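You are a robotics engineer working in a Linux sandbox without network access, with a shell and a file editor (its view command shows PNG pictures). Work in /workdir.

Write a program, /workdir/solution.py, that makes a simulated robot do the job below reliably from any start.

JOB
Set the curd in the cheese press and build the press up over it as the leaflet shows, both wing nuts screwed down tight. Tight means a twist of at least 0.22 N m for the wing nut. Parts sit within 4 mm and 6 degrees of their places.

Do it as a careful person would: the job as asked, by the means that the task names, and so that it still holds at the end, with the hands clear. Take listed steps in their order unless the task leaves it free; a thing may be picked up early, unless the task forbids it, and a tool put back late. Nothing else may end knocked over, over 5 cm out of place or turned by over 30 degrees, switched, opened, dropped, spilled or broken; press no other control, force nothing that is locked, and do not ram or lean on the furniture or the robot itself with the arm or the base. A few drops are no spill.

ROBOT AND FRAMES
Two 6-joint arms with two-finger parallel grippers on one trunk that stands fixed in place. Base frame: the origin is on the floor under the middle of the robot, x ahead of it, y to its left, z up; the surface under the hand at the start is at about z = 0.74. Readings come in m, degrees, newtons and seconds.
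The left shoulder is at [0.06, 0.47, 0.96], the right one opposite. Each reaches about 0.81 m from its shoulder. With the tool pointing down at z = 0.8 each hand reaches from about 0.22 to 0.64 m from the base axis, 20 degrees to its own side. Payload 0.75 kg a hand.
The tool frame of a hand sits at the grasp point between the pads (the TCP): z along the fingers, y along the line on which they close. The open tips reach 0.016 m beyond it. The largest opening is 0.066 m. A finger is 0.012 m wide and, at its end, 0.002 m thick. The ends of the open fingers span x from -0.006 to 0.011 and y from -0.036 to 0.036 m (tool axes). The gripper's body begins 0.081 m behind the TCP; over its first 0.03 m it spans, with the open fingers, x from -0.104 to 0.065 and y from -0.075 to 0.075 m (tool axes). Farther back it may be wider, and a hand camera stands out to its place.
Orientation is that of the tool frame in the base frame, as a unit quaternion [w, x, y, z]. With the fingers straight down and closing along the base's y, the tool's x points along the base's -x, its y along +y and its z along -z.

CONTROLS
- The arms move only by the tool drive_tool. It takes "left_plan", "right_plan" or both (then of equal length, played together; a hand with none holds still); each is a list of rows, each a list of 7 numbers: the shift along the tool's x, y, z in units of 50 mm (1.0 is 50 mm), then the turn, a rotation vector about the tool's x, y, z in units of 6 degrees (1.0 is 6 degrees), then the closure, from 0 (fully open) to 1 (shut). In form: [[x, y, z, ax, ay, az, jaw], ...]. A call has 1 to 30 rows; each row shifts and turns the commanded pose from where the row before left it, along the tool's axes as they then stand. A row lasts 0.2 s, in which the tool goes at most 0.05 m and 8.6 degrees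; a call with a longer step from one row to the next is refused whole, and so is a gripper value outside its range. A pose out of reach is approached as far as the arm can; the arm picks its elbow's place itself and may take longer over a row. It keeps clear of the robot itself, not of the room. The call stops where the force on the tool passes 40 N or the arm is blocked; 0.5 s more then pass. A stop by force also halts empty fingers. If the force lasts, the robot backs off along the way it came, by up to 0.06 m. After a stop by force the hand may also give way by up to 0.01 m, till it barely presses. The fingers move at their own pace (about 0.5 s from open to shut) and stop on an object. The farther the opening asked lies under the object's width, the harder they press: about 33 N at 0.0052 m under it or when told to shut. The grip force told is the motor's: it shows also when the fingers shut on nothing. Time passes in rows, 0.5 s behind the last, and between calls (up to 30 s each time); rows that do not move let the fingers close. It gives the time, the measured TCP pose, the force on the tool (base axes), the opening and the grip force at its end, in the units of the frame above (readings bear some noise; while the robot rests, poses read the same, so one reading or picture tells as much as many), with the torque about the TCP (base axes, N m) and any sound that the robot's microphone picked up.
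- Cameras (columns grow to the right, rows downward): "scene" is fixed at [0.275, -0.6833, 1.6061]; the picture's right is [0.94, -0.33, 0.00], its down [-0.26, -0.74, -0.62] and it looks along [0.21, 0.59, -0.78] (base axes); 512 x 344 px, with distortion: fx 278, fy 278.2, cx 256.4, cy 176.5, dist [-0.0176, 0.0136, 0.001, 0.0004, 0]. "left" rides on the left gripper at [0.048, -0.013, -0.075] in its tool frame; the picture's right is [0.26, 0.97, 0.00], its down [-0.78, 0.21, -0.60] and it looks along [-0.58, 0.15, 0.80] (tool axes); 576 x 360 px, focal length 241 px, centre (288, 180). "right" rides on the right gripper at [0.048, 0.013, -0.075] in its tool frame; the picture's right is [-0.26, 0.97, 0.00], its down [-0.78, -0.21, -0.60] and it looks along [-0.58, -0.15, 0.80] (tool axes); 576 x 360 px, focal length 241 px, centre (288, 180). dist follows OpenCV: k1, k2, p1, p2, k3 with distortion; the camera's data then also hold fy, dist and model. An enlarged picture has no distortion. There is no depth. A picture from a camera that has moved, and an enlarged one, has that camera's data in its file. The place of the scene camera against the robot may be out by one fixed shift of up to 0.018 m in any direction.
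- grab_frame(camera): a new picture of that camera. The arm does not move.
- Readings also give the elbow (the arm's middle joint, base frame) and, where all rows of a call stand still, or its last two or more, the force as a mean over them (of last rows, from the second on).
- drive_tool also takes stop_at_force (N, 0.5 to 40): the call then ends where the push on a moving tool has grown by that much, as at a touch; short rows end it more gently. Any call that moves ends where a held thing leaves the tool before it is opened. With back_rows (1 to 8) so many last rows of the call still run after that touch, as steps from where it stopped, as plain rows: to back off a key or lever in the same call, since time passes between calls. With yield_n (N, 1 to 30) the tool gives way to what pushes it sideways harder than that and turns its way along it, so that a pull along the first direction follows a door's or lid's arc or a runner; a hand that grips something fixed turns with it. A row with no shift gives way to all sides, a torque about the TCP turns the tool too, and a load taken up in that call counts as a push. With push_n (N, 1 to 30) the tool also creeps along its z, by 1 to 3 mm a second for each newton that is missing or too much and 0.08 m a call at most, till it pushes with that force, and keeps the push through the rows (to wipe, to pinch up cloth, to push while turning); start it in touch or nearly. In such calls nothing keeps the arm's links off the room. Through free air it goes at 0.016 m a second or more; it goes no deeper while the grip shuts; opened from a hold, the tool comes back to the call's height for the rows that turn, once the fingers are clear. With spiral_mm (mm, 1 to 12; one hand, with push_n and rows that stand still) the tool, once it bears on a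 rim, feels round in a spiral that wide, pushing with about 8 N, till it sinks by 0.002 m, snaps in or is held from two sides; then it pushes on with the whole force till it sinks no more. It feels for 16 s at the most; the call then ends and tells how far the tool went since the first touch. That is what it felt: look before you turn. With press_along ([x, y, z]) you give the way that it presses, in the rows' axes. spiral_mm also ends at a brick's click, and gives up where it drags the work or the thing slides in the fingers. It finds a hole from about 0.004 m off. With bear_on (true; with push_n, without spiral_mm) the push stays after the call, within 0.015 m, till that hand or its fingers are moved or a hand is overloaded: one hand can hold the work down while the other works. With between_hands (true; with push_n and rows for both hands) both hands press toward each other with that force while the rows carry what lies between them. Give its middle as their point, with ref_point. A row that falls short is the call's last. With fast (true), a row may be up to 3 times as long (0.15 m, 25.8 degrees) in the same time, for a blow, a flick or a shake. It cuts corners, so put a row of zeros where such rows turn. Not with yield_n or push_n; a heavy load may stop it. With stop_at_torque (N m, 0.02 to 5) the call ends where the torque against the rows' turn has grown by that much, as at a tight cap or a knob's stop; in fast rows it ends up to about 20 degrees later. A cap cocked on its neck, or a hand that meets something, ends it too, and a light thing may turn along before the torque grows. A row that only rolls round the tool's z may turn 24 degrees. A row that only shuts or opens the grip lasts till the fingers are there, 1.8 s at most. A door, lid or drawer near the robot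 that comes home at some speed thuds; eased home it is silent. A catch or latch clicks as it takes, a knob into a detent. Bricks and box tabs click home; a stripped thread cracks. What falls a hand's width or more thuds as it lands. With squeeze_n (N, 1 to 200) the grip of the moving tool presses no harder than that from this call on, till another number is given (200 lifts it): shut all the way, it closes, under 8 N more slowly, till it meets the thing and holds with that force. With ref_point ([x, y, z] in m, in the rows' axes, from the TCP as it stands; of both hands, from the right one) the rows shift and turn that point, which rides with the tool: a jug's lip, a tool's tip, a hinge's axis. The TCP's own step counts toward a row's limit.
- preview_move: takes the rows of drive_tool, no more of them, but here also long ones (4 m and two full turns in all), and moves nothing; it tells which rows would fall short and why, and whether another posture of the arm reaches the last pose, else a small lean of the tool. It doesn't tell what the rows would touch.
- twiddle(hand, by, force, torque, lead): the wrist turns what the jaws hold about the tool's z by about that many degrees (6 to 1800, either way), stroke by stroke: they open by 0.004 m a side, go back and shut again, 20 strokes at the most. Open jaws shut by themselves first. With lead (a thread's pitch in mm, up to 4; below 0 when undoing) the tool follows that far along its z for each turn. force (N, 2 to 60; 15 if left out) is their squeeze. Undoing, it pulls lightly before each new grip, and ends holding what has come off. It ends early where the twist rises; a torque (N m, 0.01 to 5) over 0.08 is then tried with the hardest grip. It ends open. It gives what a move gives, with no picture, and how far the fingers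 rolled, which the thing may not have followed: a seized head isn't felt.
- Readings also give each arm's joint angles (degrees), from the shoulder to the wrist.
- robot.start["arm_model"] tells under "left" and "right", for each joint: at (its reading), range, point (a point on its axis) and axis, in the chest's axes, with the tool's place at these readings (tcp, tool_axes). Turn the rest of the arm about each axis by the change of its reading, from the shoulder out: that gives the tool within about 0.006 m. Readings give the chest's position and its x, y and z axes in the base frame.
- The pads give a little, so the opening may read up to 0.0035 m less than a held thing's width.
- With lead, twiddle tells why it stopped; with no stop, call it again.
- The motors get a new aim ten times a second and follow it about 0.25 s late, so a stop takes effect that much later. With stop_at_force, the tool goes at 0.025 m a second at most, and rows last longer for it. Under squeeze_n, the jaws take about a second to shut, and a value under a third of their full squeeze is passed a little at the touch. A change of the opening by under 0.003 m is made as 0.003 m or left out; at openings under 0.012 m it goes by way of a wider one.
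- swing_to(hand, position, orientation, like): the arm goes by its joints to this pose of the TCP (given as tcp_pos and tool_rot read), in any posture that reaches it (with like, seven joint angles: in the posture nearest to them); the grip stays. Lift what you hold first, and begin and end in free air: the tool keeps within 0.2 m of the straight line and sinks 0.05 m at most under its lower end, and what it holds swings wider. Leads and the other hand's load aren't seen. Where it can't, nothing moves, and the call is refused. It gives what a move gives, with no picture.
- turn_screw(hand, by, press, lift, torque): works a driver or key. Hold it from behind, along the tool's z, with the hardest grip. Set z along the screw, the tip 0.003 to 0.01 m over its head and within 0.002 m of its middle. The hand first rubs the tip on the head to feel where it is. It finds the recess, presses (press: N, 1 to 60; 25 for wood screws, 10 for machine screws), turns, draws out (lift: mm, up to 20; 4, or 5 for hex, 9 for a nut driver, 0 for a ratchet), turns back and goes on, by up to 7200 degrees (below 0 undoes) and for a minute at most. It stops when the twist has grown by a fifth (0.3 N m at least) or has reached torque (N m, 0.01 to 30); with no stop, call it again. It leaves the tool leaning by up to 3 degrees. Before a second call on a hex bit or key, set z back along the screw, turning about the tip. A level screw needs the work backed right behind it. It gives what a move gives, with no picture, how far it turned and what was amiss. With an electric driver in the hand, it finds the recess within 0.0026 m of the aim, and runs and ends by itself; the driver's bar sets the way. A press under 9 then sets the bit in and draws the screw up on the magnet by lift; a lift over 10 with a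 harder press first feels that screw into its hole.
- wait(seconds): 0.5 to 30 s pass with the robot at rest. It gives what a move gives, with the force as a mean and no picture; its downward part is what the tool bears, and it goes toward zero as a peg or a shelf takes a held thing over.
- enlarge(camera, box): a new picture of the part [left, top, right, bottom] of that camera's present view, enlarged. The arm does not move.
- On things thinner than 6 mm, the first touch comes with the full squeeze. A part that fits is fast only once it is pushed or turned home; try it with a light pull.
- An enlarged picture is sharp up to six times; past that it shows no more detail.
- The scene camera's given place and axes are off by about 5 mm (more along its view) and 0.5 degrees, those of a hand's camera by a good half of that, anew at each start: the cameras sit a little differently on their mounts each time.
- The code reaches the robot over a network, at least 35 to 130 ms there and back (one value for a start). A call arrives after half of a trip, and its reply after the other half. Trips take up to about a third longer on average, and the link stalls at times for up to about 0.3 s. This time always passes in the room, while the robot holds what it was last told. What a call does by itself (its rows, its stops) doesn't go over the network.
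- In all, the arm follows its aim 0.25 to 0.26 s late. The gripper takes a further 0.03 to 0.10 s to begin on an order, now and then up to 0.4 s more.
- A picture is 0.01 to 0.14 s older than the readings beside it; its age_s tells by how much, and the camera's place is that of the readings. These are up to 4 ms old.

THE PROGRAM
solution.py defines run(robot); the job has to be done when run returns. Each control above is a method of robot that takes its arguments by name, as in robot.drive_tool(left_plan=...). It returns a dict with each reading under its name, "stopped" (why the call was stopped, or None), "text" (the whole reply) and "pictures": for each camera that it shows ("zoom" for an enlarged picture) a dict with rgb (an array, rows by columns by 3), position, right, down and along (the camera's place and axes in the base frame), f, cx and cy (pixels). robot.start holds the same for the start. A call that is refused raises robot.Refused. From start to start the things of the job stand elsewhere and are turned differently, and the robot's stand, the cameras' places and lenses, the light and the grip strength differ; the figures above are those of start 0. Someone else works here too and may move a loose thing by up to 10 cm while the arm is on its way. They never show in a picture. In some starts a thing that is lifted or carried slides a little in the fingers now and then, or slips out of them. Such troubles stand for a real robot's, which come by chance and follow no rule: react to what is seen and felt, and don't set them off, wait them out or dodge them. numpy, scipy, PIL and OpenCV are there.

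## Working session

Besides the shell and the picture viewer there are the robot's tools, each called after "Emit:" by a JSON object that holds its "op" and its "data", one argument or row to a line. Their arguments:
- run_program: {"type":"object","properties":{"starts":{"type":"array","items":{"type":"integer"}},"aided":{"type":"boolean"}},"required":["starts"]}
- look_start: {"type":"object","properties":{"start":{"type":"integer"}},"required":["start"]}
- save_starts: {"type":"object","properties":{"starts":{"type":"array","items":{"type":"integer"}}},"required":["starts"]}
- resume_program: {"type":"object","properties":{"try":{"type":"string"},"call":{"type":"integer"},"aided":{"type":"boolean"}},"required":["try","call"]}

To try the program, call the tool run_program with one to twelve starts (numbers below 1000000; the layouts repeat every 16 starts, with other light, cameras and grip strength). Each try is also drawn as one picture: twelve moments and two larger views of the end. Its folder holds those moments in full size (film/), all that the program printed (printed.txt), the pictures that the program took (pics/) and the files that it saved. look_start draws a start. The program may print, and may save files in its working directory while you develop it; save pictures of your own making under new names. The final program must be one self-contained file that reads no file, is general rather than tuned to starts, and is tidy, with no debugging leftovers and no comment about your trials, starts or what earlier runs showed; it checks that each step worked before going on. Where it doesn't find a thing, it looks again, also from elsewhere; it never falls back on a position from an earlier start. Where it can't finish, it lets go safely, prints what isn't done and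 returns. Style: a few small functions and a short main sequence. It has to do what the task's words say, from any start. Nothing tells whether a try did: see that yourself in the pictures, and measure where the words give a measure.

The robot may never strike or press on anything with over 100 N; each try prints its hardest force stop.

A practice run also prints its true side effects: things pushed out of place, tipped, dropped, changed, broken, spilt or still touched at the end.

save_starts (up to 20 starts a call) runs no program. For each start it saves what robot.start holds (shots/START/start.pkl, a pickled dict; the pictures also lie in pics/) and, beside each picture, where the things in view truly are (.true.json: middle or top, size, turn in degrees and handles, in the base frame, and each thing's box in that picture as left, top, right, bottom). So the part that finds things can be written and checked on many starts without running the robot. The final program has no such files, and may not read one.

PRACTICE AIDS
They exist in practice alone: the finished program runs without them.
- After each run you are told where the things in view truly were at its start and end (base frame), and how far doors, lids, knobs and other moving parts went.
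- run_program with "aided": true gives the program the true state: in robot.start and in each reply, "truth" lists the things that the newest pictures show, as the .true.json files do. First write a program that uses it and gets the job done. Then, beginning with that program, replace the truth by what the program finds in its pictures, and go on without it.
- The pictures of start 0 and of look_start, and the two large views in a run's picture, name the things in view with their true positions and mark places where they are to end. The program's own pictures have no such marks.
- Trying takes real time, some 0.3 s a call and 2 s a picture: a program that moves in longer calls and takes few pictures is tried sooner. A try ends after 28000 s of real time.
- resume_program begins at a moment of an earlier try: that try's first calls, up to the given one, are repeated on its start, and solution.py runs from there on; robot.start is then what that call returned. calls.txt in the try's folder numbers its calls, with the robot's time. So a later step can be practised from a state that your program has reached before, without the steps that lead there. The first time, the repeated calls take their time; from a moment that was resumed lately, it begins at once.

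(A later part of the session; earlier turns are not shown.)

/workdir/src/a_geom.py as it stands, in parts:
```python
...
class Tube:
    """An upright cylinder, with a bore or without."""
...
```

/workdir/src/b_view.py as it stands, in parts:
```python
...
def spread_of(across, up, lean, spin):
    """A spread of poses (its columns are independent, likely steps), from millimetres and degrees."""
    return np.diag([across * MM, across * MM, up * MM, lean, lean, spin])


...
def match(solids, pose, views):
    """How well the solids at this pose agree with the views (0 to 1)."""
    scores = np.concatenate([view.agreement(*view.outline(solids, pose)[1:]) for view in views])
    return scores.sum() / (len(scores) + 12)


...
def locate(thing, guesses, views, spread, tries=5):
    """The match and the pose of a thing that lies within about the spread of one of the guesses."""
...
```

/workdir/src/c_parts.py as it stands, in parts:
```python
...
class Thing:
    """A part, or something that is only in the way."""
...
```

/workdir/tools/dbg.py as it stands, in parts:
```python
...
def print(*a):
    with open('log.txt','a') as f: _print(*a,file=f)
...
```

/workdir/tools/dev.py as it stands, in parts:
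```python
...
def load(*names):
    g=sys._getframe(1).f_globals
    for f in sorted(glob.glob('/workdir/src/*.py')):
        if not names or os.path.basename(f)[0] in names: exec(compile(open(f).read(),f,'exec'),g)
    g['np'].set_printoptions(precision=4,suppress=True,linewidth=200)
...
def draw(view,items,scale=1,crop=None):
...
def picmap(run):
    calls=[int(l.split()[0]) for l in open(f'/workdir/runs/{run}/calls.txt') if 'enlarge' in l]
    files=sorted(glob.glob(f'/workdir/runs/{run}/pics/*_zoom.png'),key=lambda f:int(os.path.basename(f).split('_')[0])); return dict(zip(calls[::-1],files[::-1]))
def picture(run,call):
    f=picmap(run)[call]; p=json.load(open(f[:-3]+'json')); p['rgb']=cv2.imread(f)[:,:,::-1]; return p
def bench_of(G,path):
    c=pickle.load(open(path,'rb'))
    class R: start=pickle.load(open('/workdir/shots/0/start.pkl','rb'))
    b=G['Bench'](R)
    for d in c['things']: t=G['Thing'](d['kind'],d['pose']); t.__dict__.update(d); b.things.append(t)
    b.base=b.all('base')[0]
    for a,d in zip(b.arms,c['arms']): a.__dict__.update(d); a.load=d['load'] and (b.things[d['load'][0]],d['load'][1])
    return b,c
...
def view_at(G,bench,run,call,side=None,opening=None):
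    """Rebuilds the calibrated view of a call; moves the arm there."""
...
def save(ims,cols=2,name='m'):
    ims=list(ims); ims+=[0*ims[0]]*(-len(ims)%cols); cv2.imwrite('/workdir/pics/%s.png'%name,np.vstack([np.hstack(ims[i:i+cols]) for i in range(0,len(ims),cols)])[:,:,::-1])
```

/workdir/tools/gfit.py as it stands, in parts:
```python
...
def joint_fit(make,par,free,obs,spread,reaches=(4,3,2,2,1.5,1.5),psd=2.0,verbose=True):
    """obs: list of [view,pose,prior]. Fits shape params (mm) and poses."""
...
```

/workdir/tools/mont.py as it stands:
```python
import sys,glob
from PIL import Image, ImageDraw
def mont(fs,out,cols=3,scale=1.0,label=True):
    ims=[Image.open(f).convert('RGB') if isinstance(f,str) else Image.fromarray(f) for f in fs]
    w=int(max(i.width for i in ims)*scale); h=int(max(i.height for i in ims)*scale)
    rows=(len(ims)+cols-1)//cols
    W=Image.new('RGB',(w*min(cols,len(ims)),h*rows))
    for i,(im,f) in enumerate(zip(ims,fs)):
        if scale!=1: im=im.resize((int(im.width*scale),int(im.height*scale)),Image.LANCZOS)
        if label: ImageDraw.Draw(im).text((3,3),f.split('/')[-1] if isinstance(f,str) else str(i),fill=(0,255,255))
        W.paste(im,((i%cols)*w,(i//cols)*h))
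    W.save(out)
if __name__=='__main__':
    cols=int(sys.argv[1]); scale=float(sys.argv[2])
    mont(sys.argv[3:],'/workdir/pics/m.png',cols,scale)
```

View /workdir/pics/m.png

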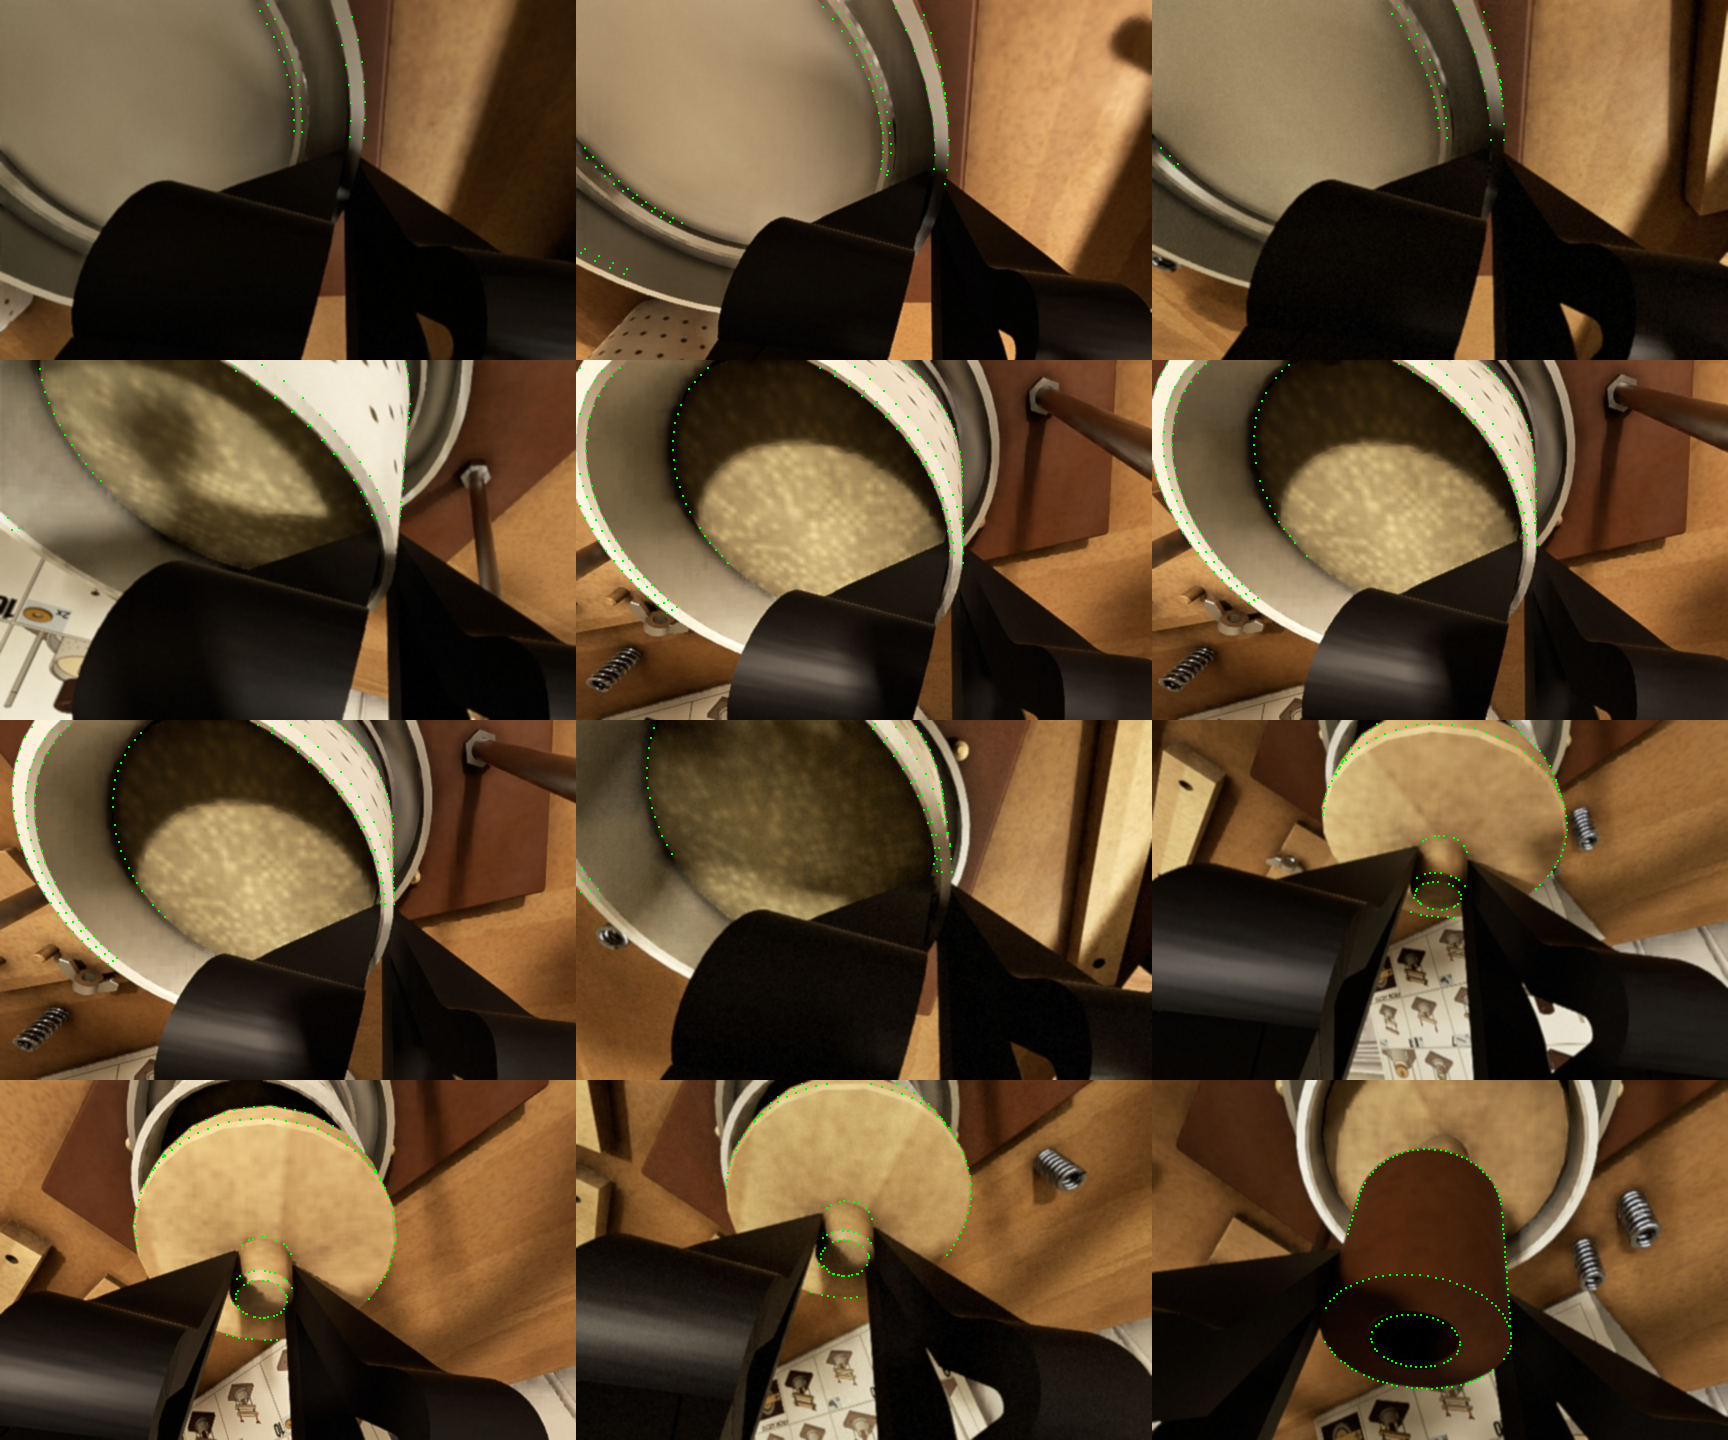

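View /workdir/pics/m2.png

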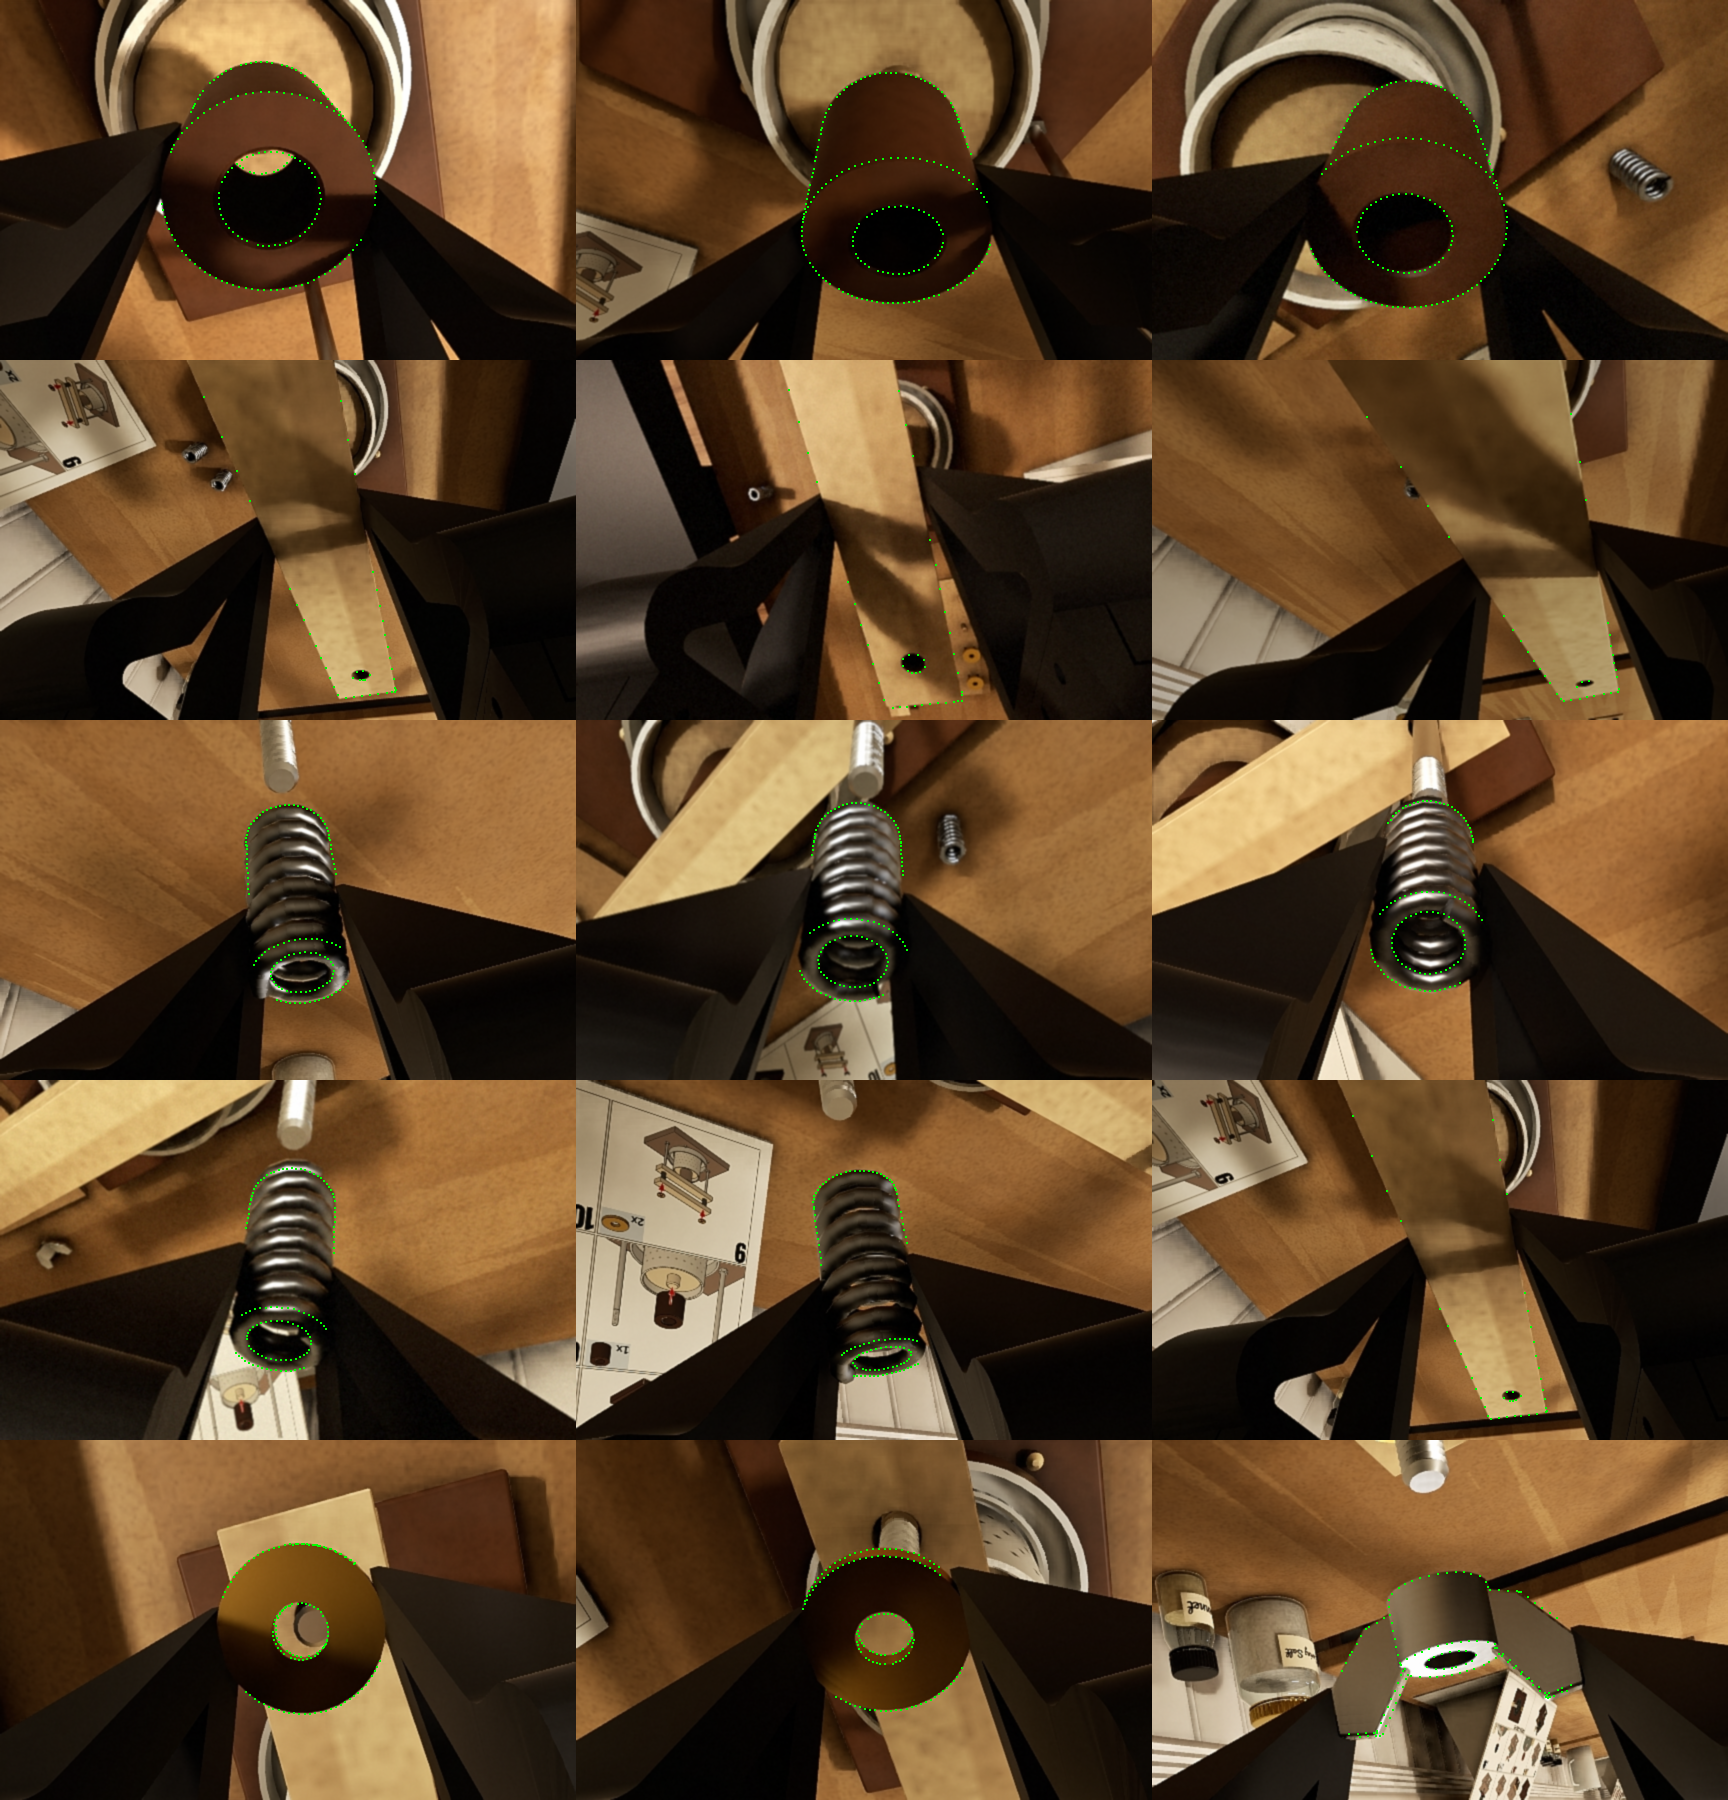

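```bash
cd /workdir && grep -E " o[0-9]+ dish" runs/028_start{1,5,6}/log.txt | cut -c6-130 | grep -v picked | head -30; python3 - <<'EOF'
import sys; sys.path.insert(0,'tools')
from dev import *
ims=[]
for run in ('028_start5','028_start1'):
    cs=[int(l.split()[-1]) for l in open(f'runs/{run}/log.txt') if ' dish match' in l]
    ims+=[picture(run,c)['rgb'] for c in (cs[0],cs[2])]
save([cv2.resize(a,None,fx=1.6,fy=1.6,interpolation=cv2.INTER_CUBIC) for a in ims])
EOF
```

```text
028_start1/log.txt:  o4 dish match 0.78 step [ 0.72 -0.27 -1.05  0.12 -0.55 -0.  ] call 121
028_start1/log.txt:  o33 dish match 0.72 step [-0.07 -0.36 -0.16  0.02 -0.04 -0.  ] call 227
028_start1/log.txt:  o34 dish match 0.73 step [-0.1   0.07 -0.01 -0.01 -0.02 -0.  ] call 231
028_start1/log.txt:  o35 dish match 0.57 step [-0.7  -3.01  1.02 -6.8   0.91 -0.4 ] call 237
028_start1/log.txt:  o37 dish match 0.59 step [ 0.13  0.37  0.18  2.12 -0.48 -0.04] call 241
028_start1/log.txt:  o38 dish match 0.52 step [ 0.04  0.21 -0.01  0.88 -0.16  0.01] call 249
028_start1/log.txt:  o39 dish match 0.50 step [-0.01 -0.05  0.01 -0.54  0.1   0.02] call 251
028_start1/log.txt:  o40 dish match 0.51 step [-0.01  0.02  0.    0.11 -0.02 -0.  ] call 253
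028_start1/log.txt:  o44 dish match 0.78 step [ 1.55 -0.61 -0.28  0.3   0.28  0.  ] call 262
028_start1/log.txt:  o48 dish match 0.67 step [-0.05  0.03  0.05 -0.   -0.    0.  ] call 279
028_start5/log.txt:  o4 dish match 0.75 step [-0.62 -0.29 -0.59 -1.33  0.7  -0.  ] call 125
028_start5/log.txt:  o33 dish match 0.69 step [ 0.21  0.14 -0.38  0.31  0.03 -0.22] call 227
028_start5/log.txt:  o34 dish match 0.62 step [ 0.31  0.15 -0.1   0.14 -0.05 -0.02] call 229
028_start5/log.txt:  o38 dish match 0.77 step [ 0.07  0.51 -2.13 -1.5   1.1  -0.03] call 247
028_start5/log.txt:  o39 dish match 0.68 step [ 0.09 -0.75  0.01 -0.01  0.06 -0.13] call 250
028_start5/log.txt:  o40 dish match 0.59 step [ 0.61  0.04  0.14  0.06 -0.05  0.05] call 252
028_start5/log.txt:  o41 dish match 0.63 step [-1.11 -3.31 -0.48 -0.89  0.17 -0.92] call 259
028_start5/log.txt:  o43 dish match 0.64 step [-0.05 -0.19  0.17 -0.07 -0.04 -0.05] call 263
028_start5/log.txt:  o44 dish match 0.63 step [ 0.03  0.07  0.   -0.08  0.02  0.03] call 266
028_start5/log.txt:  o48 dish match 0.77 step [ 0.76 -0.26  0.43 -0.04  0.08  0.  ] call 275
028_start5/log.txt:  o52 dish match 0.80 step [-0.61  0.74  0.18  0.   -0.    0.  ] call 289
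028_start5/log.txt:  o92 dish match 0.81 step [ 1.02  1.76  0.27  0.   -0.   -0.  ] call 430
028_start5/log.txt:  o132 dish match 0.81 step [ 0.2   2.38  0.28  0.   -0.   -0.  ] call 574
028_start6/log.txt:  o4 dish match 0.80 step [-0.81  0.48 -0.75 -0.8   0.08 -0.  ] call 132
028_start6/log.txt:  o47 dish match 0.64 step [ 0.25 -0.51  0.89 -0.35  0.13 -0.14] call 308
028_start6/log.txt:  o48 dish match 0.59 step [ 0.08  0.19  0.21 -0.03  0.01 -0.01] call 310
028_start6/log.txt:  o49 dish match 0.60 step [ 0.69  2.11 -0.07 -2.78  0.56  0.77] call 316
028_start6/log.txt:  o51 dish match 0.64 step [-0.02  0.15 -0.03 -0.18  0.    0.06] call 320
028_start6/log.txt:  o52 dish match 0.61 step [ 0.06  0.28  0.15  0.88 -0.25  0.03] call 324
028_start6/log.txt:  o53 dish match 0.59 step [-0.13 -0.41 -0.09 -1.86  0.43 -0.02] call 326
```

View /workdir/pics/m.png

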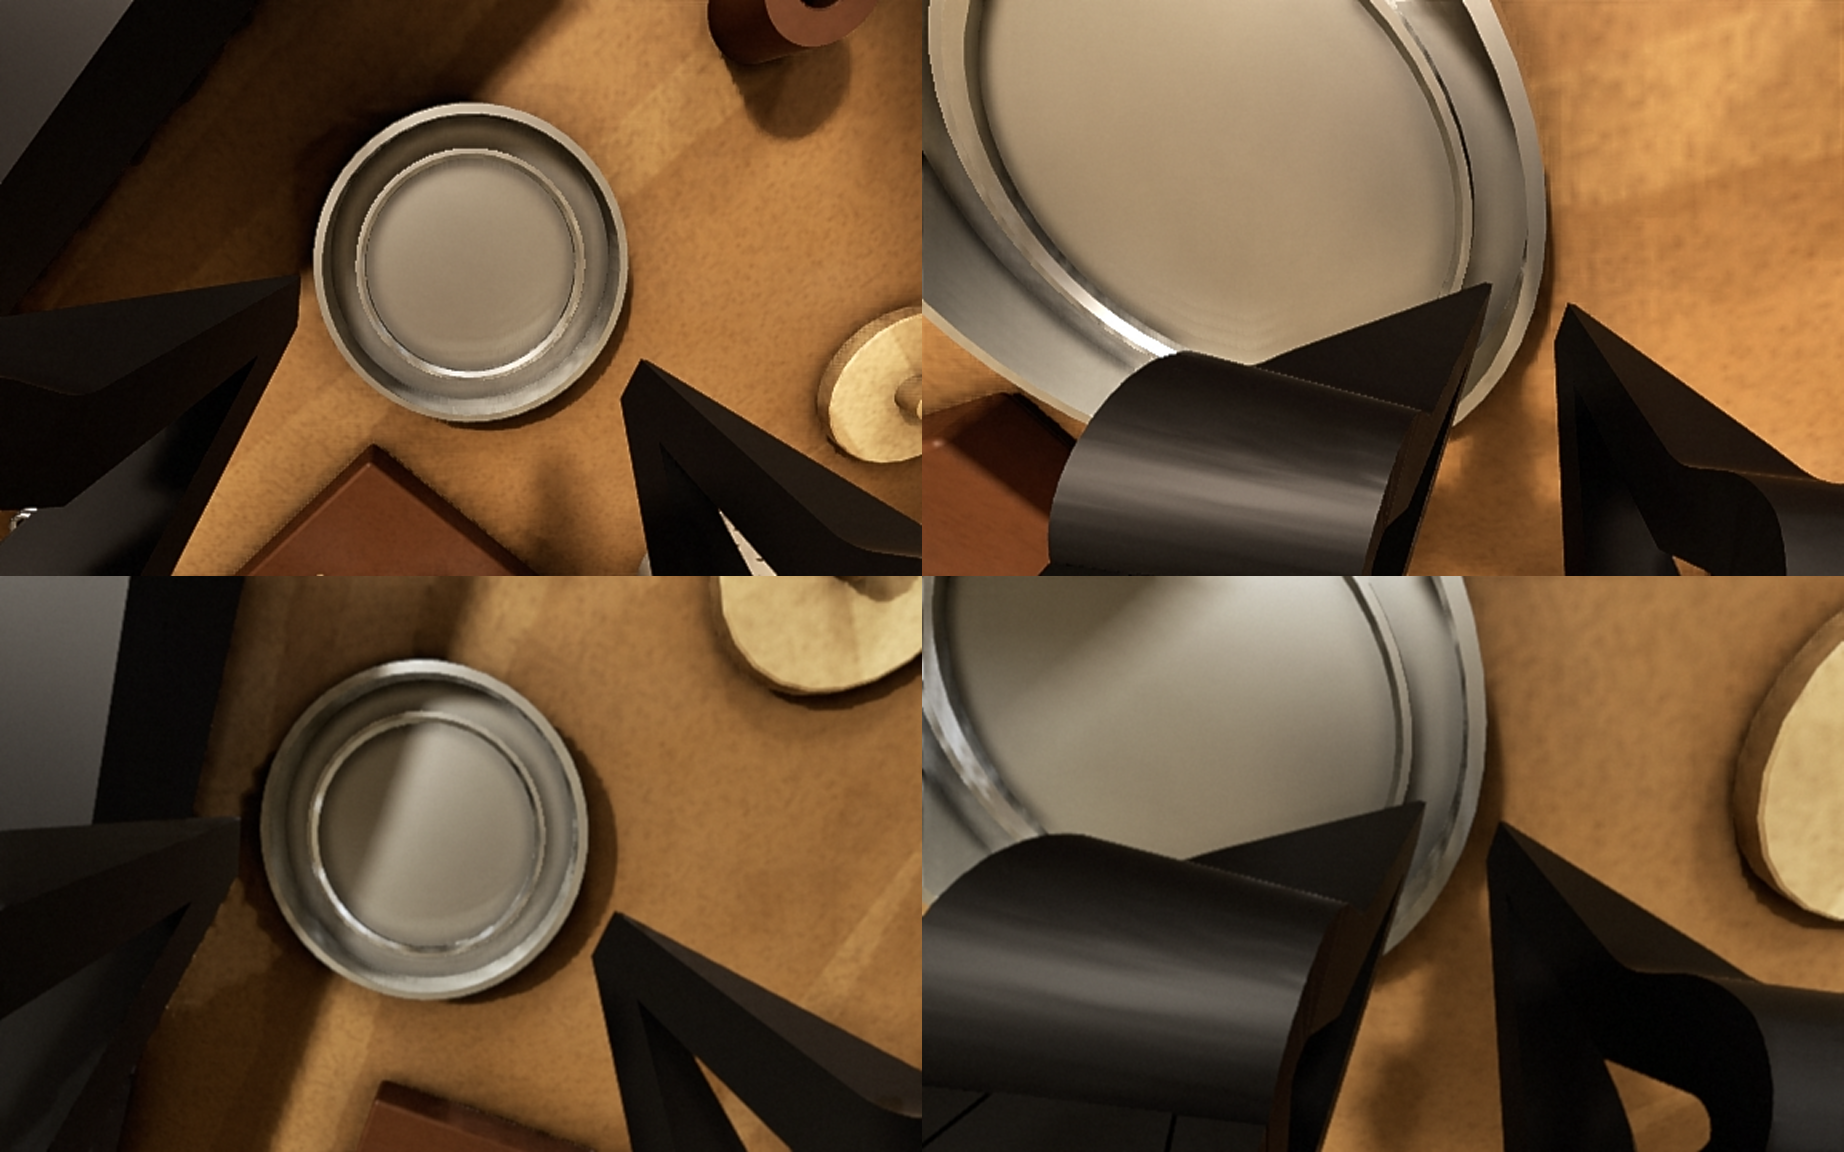

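```bash
cd /workdir && cat > tools/h5.py <<'EOF'
from gfit import *
load()
def make(I=66.3,RO=52.5,RI=50.5,RH=8,RB=49.5,BZ=4,FR=66): return [Tube(70,0,24,I),Tube(RO,3,RH,RI,rims=(1,)),Tube(RB,0.5,BZ,rims=(1,)),Tube(67,0.4,BZ-.2,rims=())]
data=[]
for run,ck,calls in (('028_start1','ck0223',(119,121,227,231)),('028_start5','ck0223',(123,125,227,229)),('028_start6','ck0305',(130,132,308,310))):
    b,c=bench_of(globals(),glob.glob(f'runs/{run}/{ck}*')[0]); t=b.all('dish')[0]
    for k,call in enumerate(calls):
        if call not in picmap(run): print('no',call); continue
        v,arm=view_at(globals(),b,run,call,None if k<2 else 'left',.066 if k<2 else .0157); data.append((v.of(t),t.pose))
for init in (dict(),dict(RO=53,RI=51.5,RH=8,RB=49.5),dict(RO=52.3,RI=49.8,RH=7,RB=49.5),dict(RO=54,RI=51.5,RH=9,RB=50)):
    par=dict(I=66.3,RO=52.5,RI=50.5,RH=8,RB=49.5,BZ=4)|init
    for it in range(2):
        obs=[]
        for v,P in data:
            s,p=locate(Thing('dish',P,make(**par)),[P],[v],spread_of(1.5,1,.7,.1)); obs.append([v,p,P])
        par=joint_fit(make,par,list(par),obs,[.002]*3+[.7,.7,.1],reaches=(3,3,2,2,2),verbose=it)
    print(np.mean([match(make(**par),o[1],[o[0]]) for o in obs]))
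save([draw(o[0],[(make(**par),o[1])],1.6) for o in (obs[3],obs[5],obs[7],obs[11])])
EOF
OMP_NUM_THREADS=1 python3 tools/h5.py
```

```text
Traceback (most recent call last):
  File "/workdir/tools/h5.py", line 16, in <module>
    par=joint_fit(make,par,list(par),obs,[.002]*3+[.7,.7,.1],reaches=(3,3,2,2,2),verbose=it)
  File "/workdir/tools/gfit.py", line 15, in joint_fit
    a0=allp(S); P0=np.concatenate(a0); idx=spatial.cKDTree(apply(T,P0)).query(pts)[1]
  File "/workdir/tools/gfit.py", line 14, in <lambda>
    allp=lambda S_:[np.concatenate([e[0] for e in s.edges(eye,sp)]) for s in S_]
                    ~~~~~~~~~~~~~~^^^^^^^^^^^^^^^^^^^^^^^^^^^^^^^^^
ValueError: need at least one array to concatenate
```

View /workdir/pics/m.png

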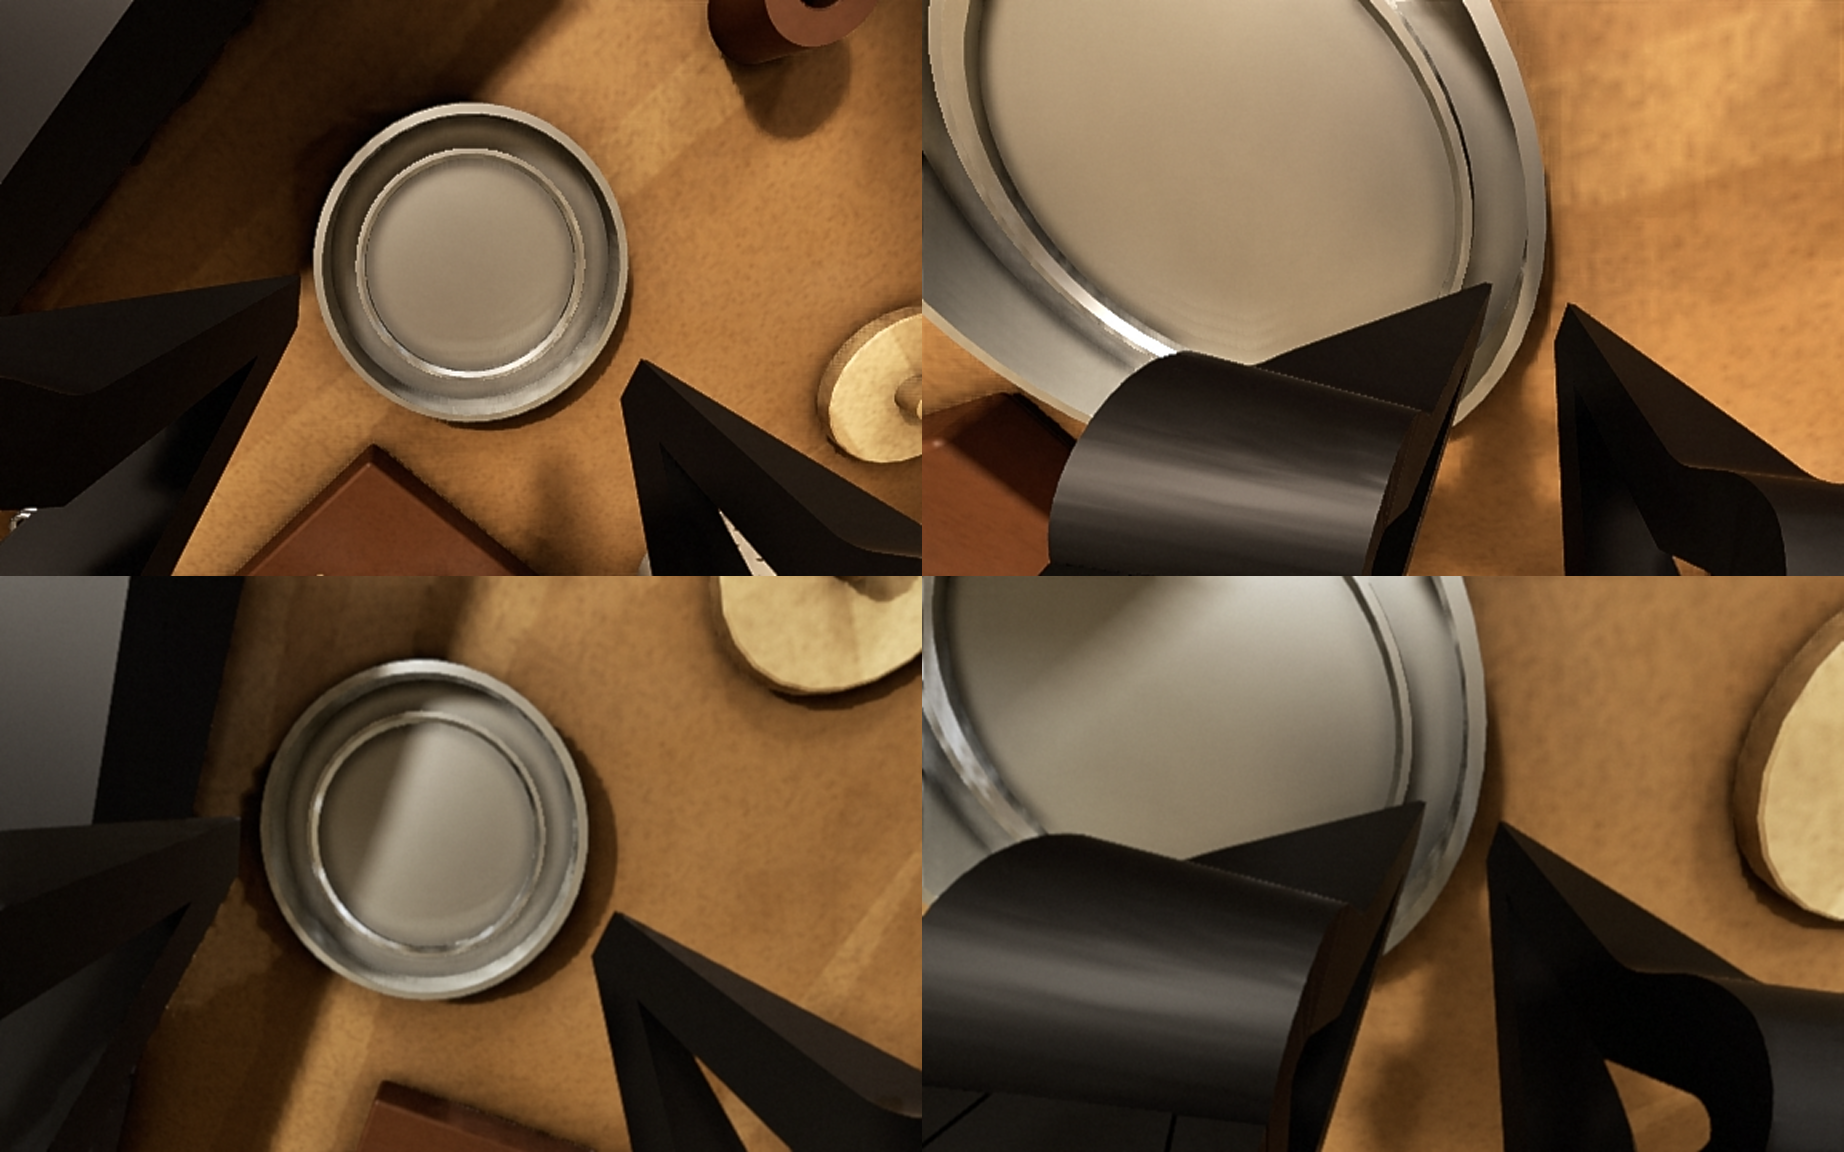

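```bash
cd /workdir && sed -i 's/np.concatenate(\[e\[0\] for e in s.edges(eye,sp)\])/np.concatenate([np.zeros((0,3))]+[e[0] for e in s.edges(eye,sp)])/' tools/gfit.py && OMP_NUM_THREADS=1 python3 tools/h5.py
```

```text
{'I': '66.28+-0.07', 'RO': '51.77+-0.07', 'RI': '49.92+-0.08', 'RH': '8.15+-0.22', 'RB': '50.08+-0.18', 'BZ': '3.62+-0.31'}
0.7393143109898329
{'I': '66.26+-0.07', 'RO': '53.91+-0.07', 'RI': '51.82+-0.07', 'RH': '8.36+-0.20', 'RB': '49.73+-0.08', 'BZ': '4.35+-0.21'}
0.7540008202455039
{'I': '66.27+-0.06', 'RO': '51.71+-0.07', 'RI': '49.89+-0.07', 'RH': '6.92+-0.16', 'RB': '49.94+-0.14', 'BZ': '3.78+-0.25'}
0.7606107443479981
{'I': '66.30+-0.06', 'RO': '53.97+-0.06', 'RI': '51.87+-0.07', 'RH': '9.01+-0.14', 'RB': '49.82+-0.09', 'BZ': '4.05+-0.19'}
0.7768385399103636
```

```bash
cd /workdir && sed -i 's/^def make.*/def make(I=66.3,RO=54,RI=51.9,RH=9,RB=49.8,BZ=7,FL=0): return [Tube(70,0,24,I),Tube(RO,3,RH,RI,rims=(1,)),Tube(RI+.3,3,BZ,RB,rims=(1,)),Tube(67,0.4,4,rims=())]+([Tube(49.6,1,4.2,rims=(1,))] if FLOOR else [])/; s/^for init in.*/for FLOOR in (1,0):/; s/^    par=dict(I=66.3.*/    par=dict(I=66.3,RO=54,RI=51.9,RH=9,RB=49.8,BZ=7)/' tools/h5.py && OMP_NUM_THREADS=1 python3 tools/h5.py
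```

```text
{'I': '66.26+-0.06', 'RO': '53.92+-0.06', 'RI': '51.84+-0.06', 'RH': '9.01+-0.12', 'RB': '49.90+-0.07', 'BZ': '6.86+-0.13'}
0.7896353832576826
{'I': '66.29+-0.06', 'RO': '53.95+-0.06', 'RI': '51.87+-0.06', 'RH': '8.99+-0.14', 'RB': '49.93+-0.07', 'BZ': '6.82+-0.15'}
0.7903079030401358
```

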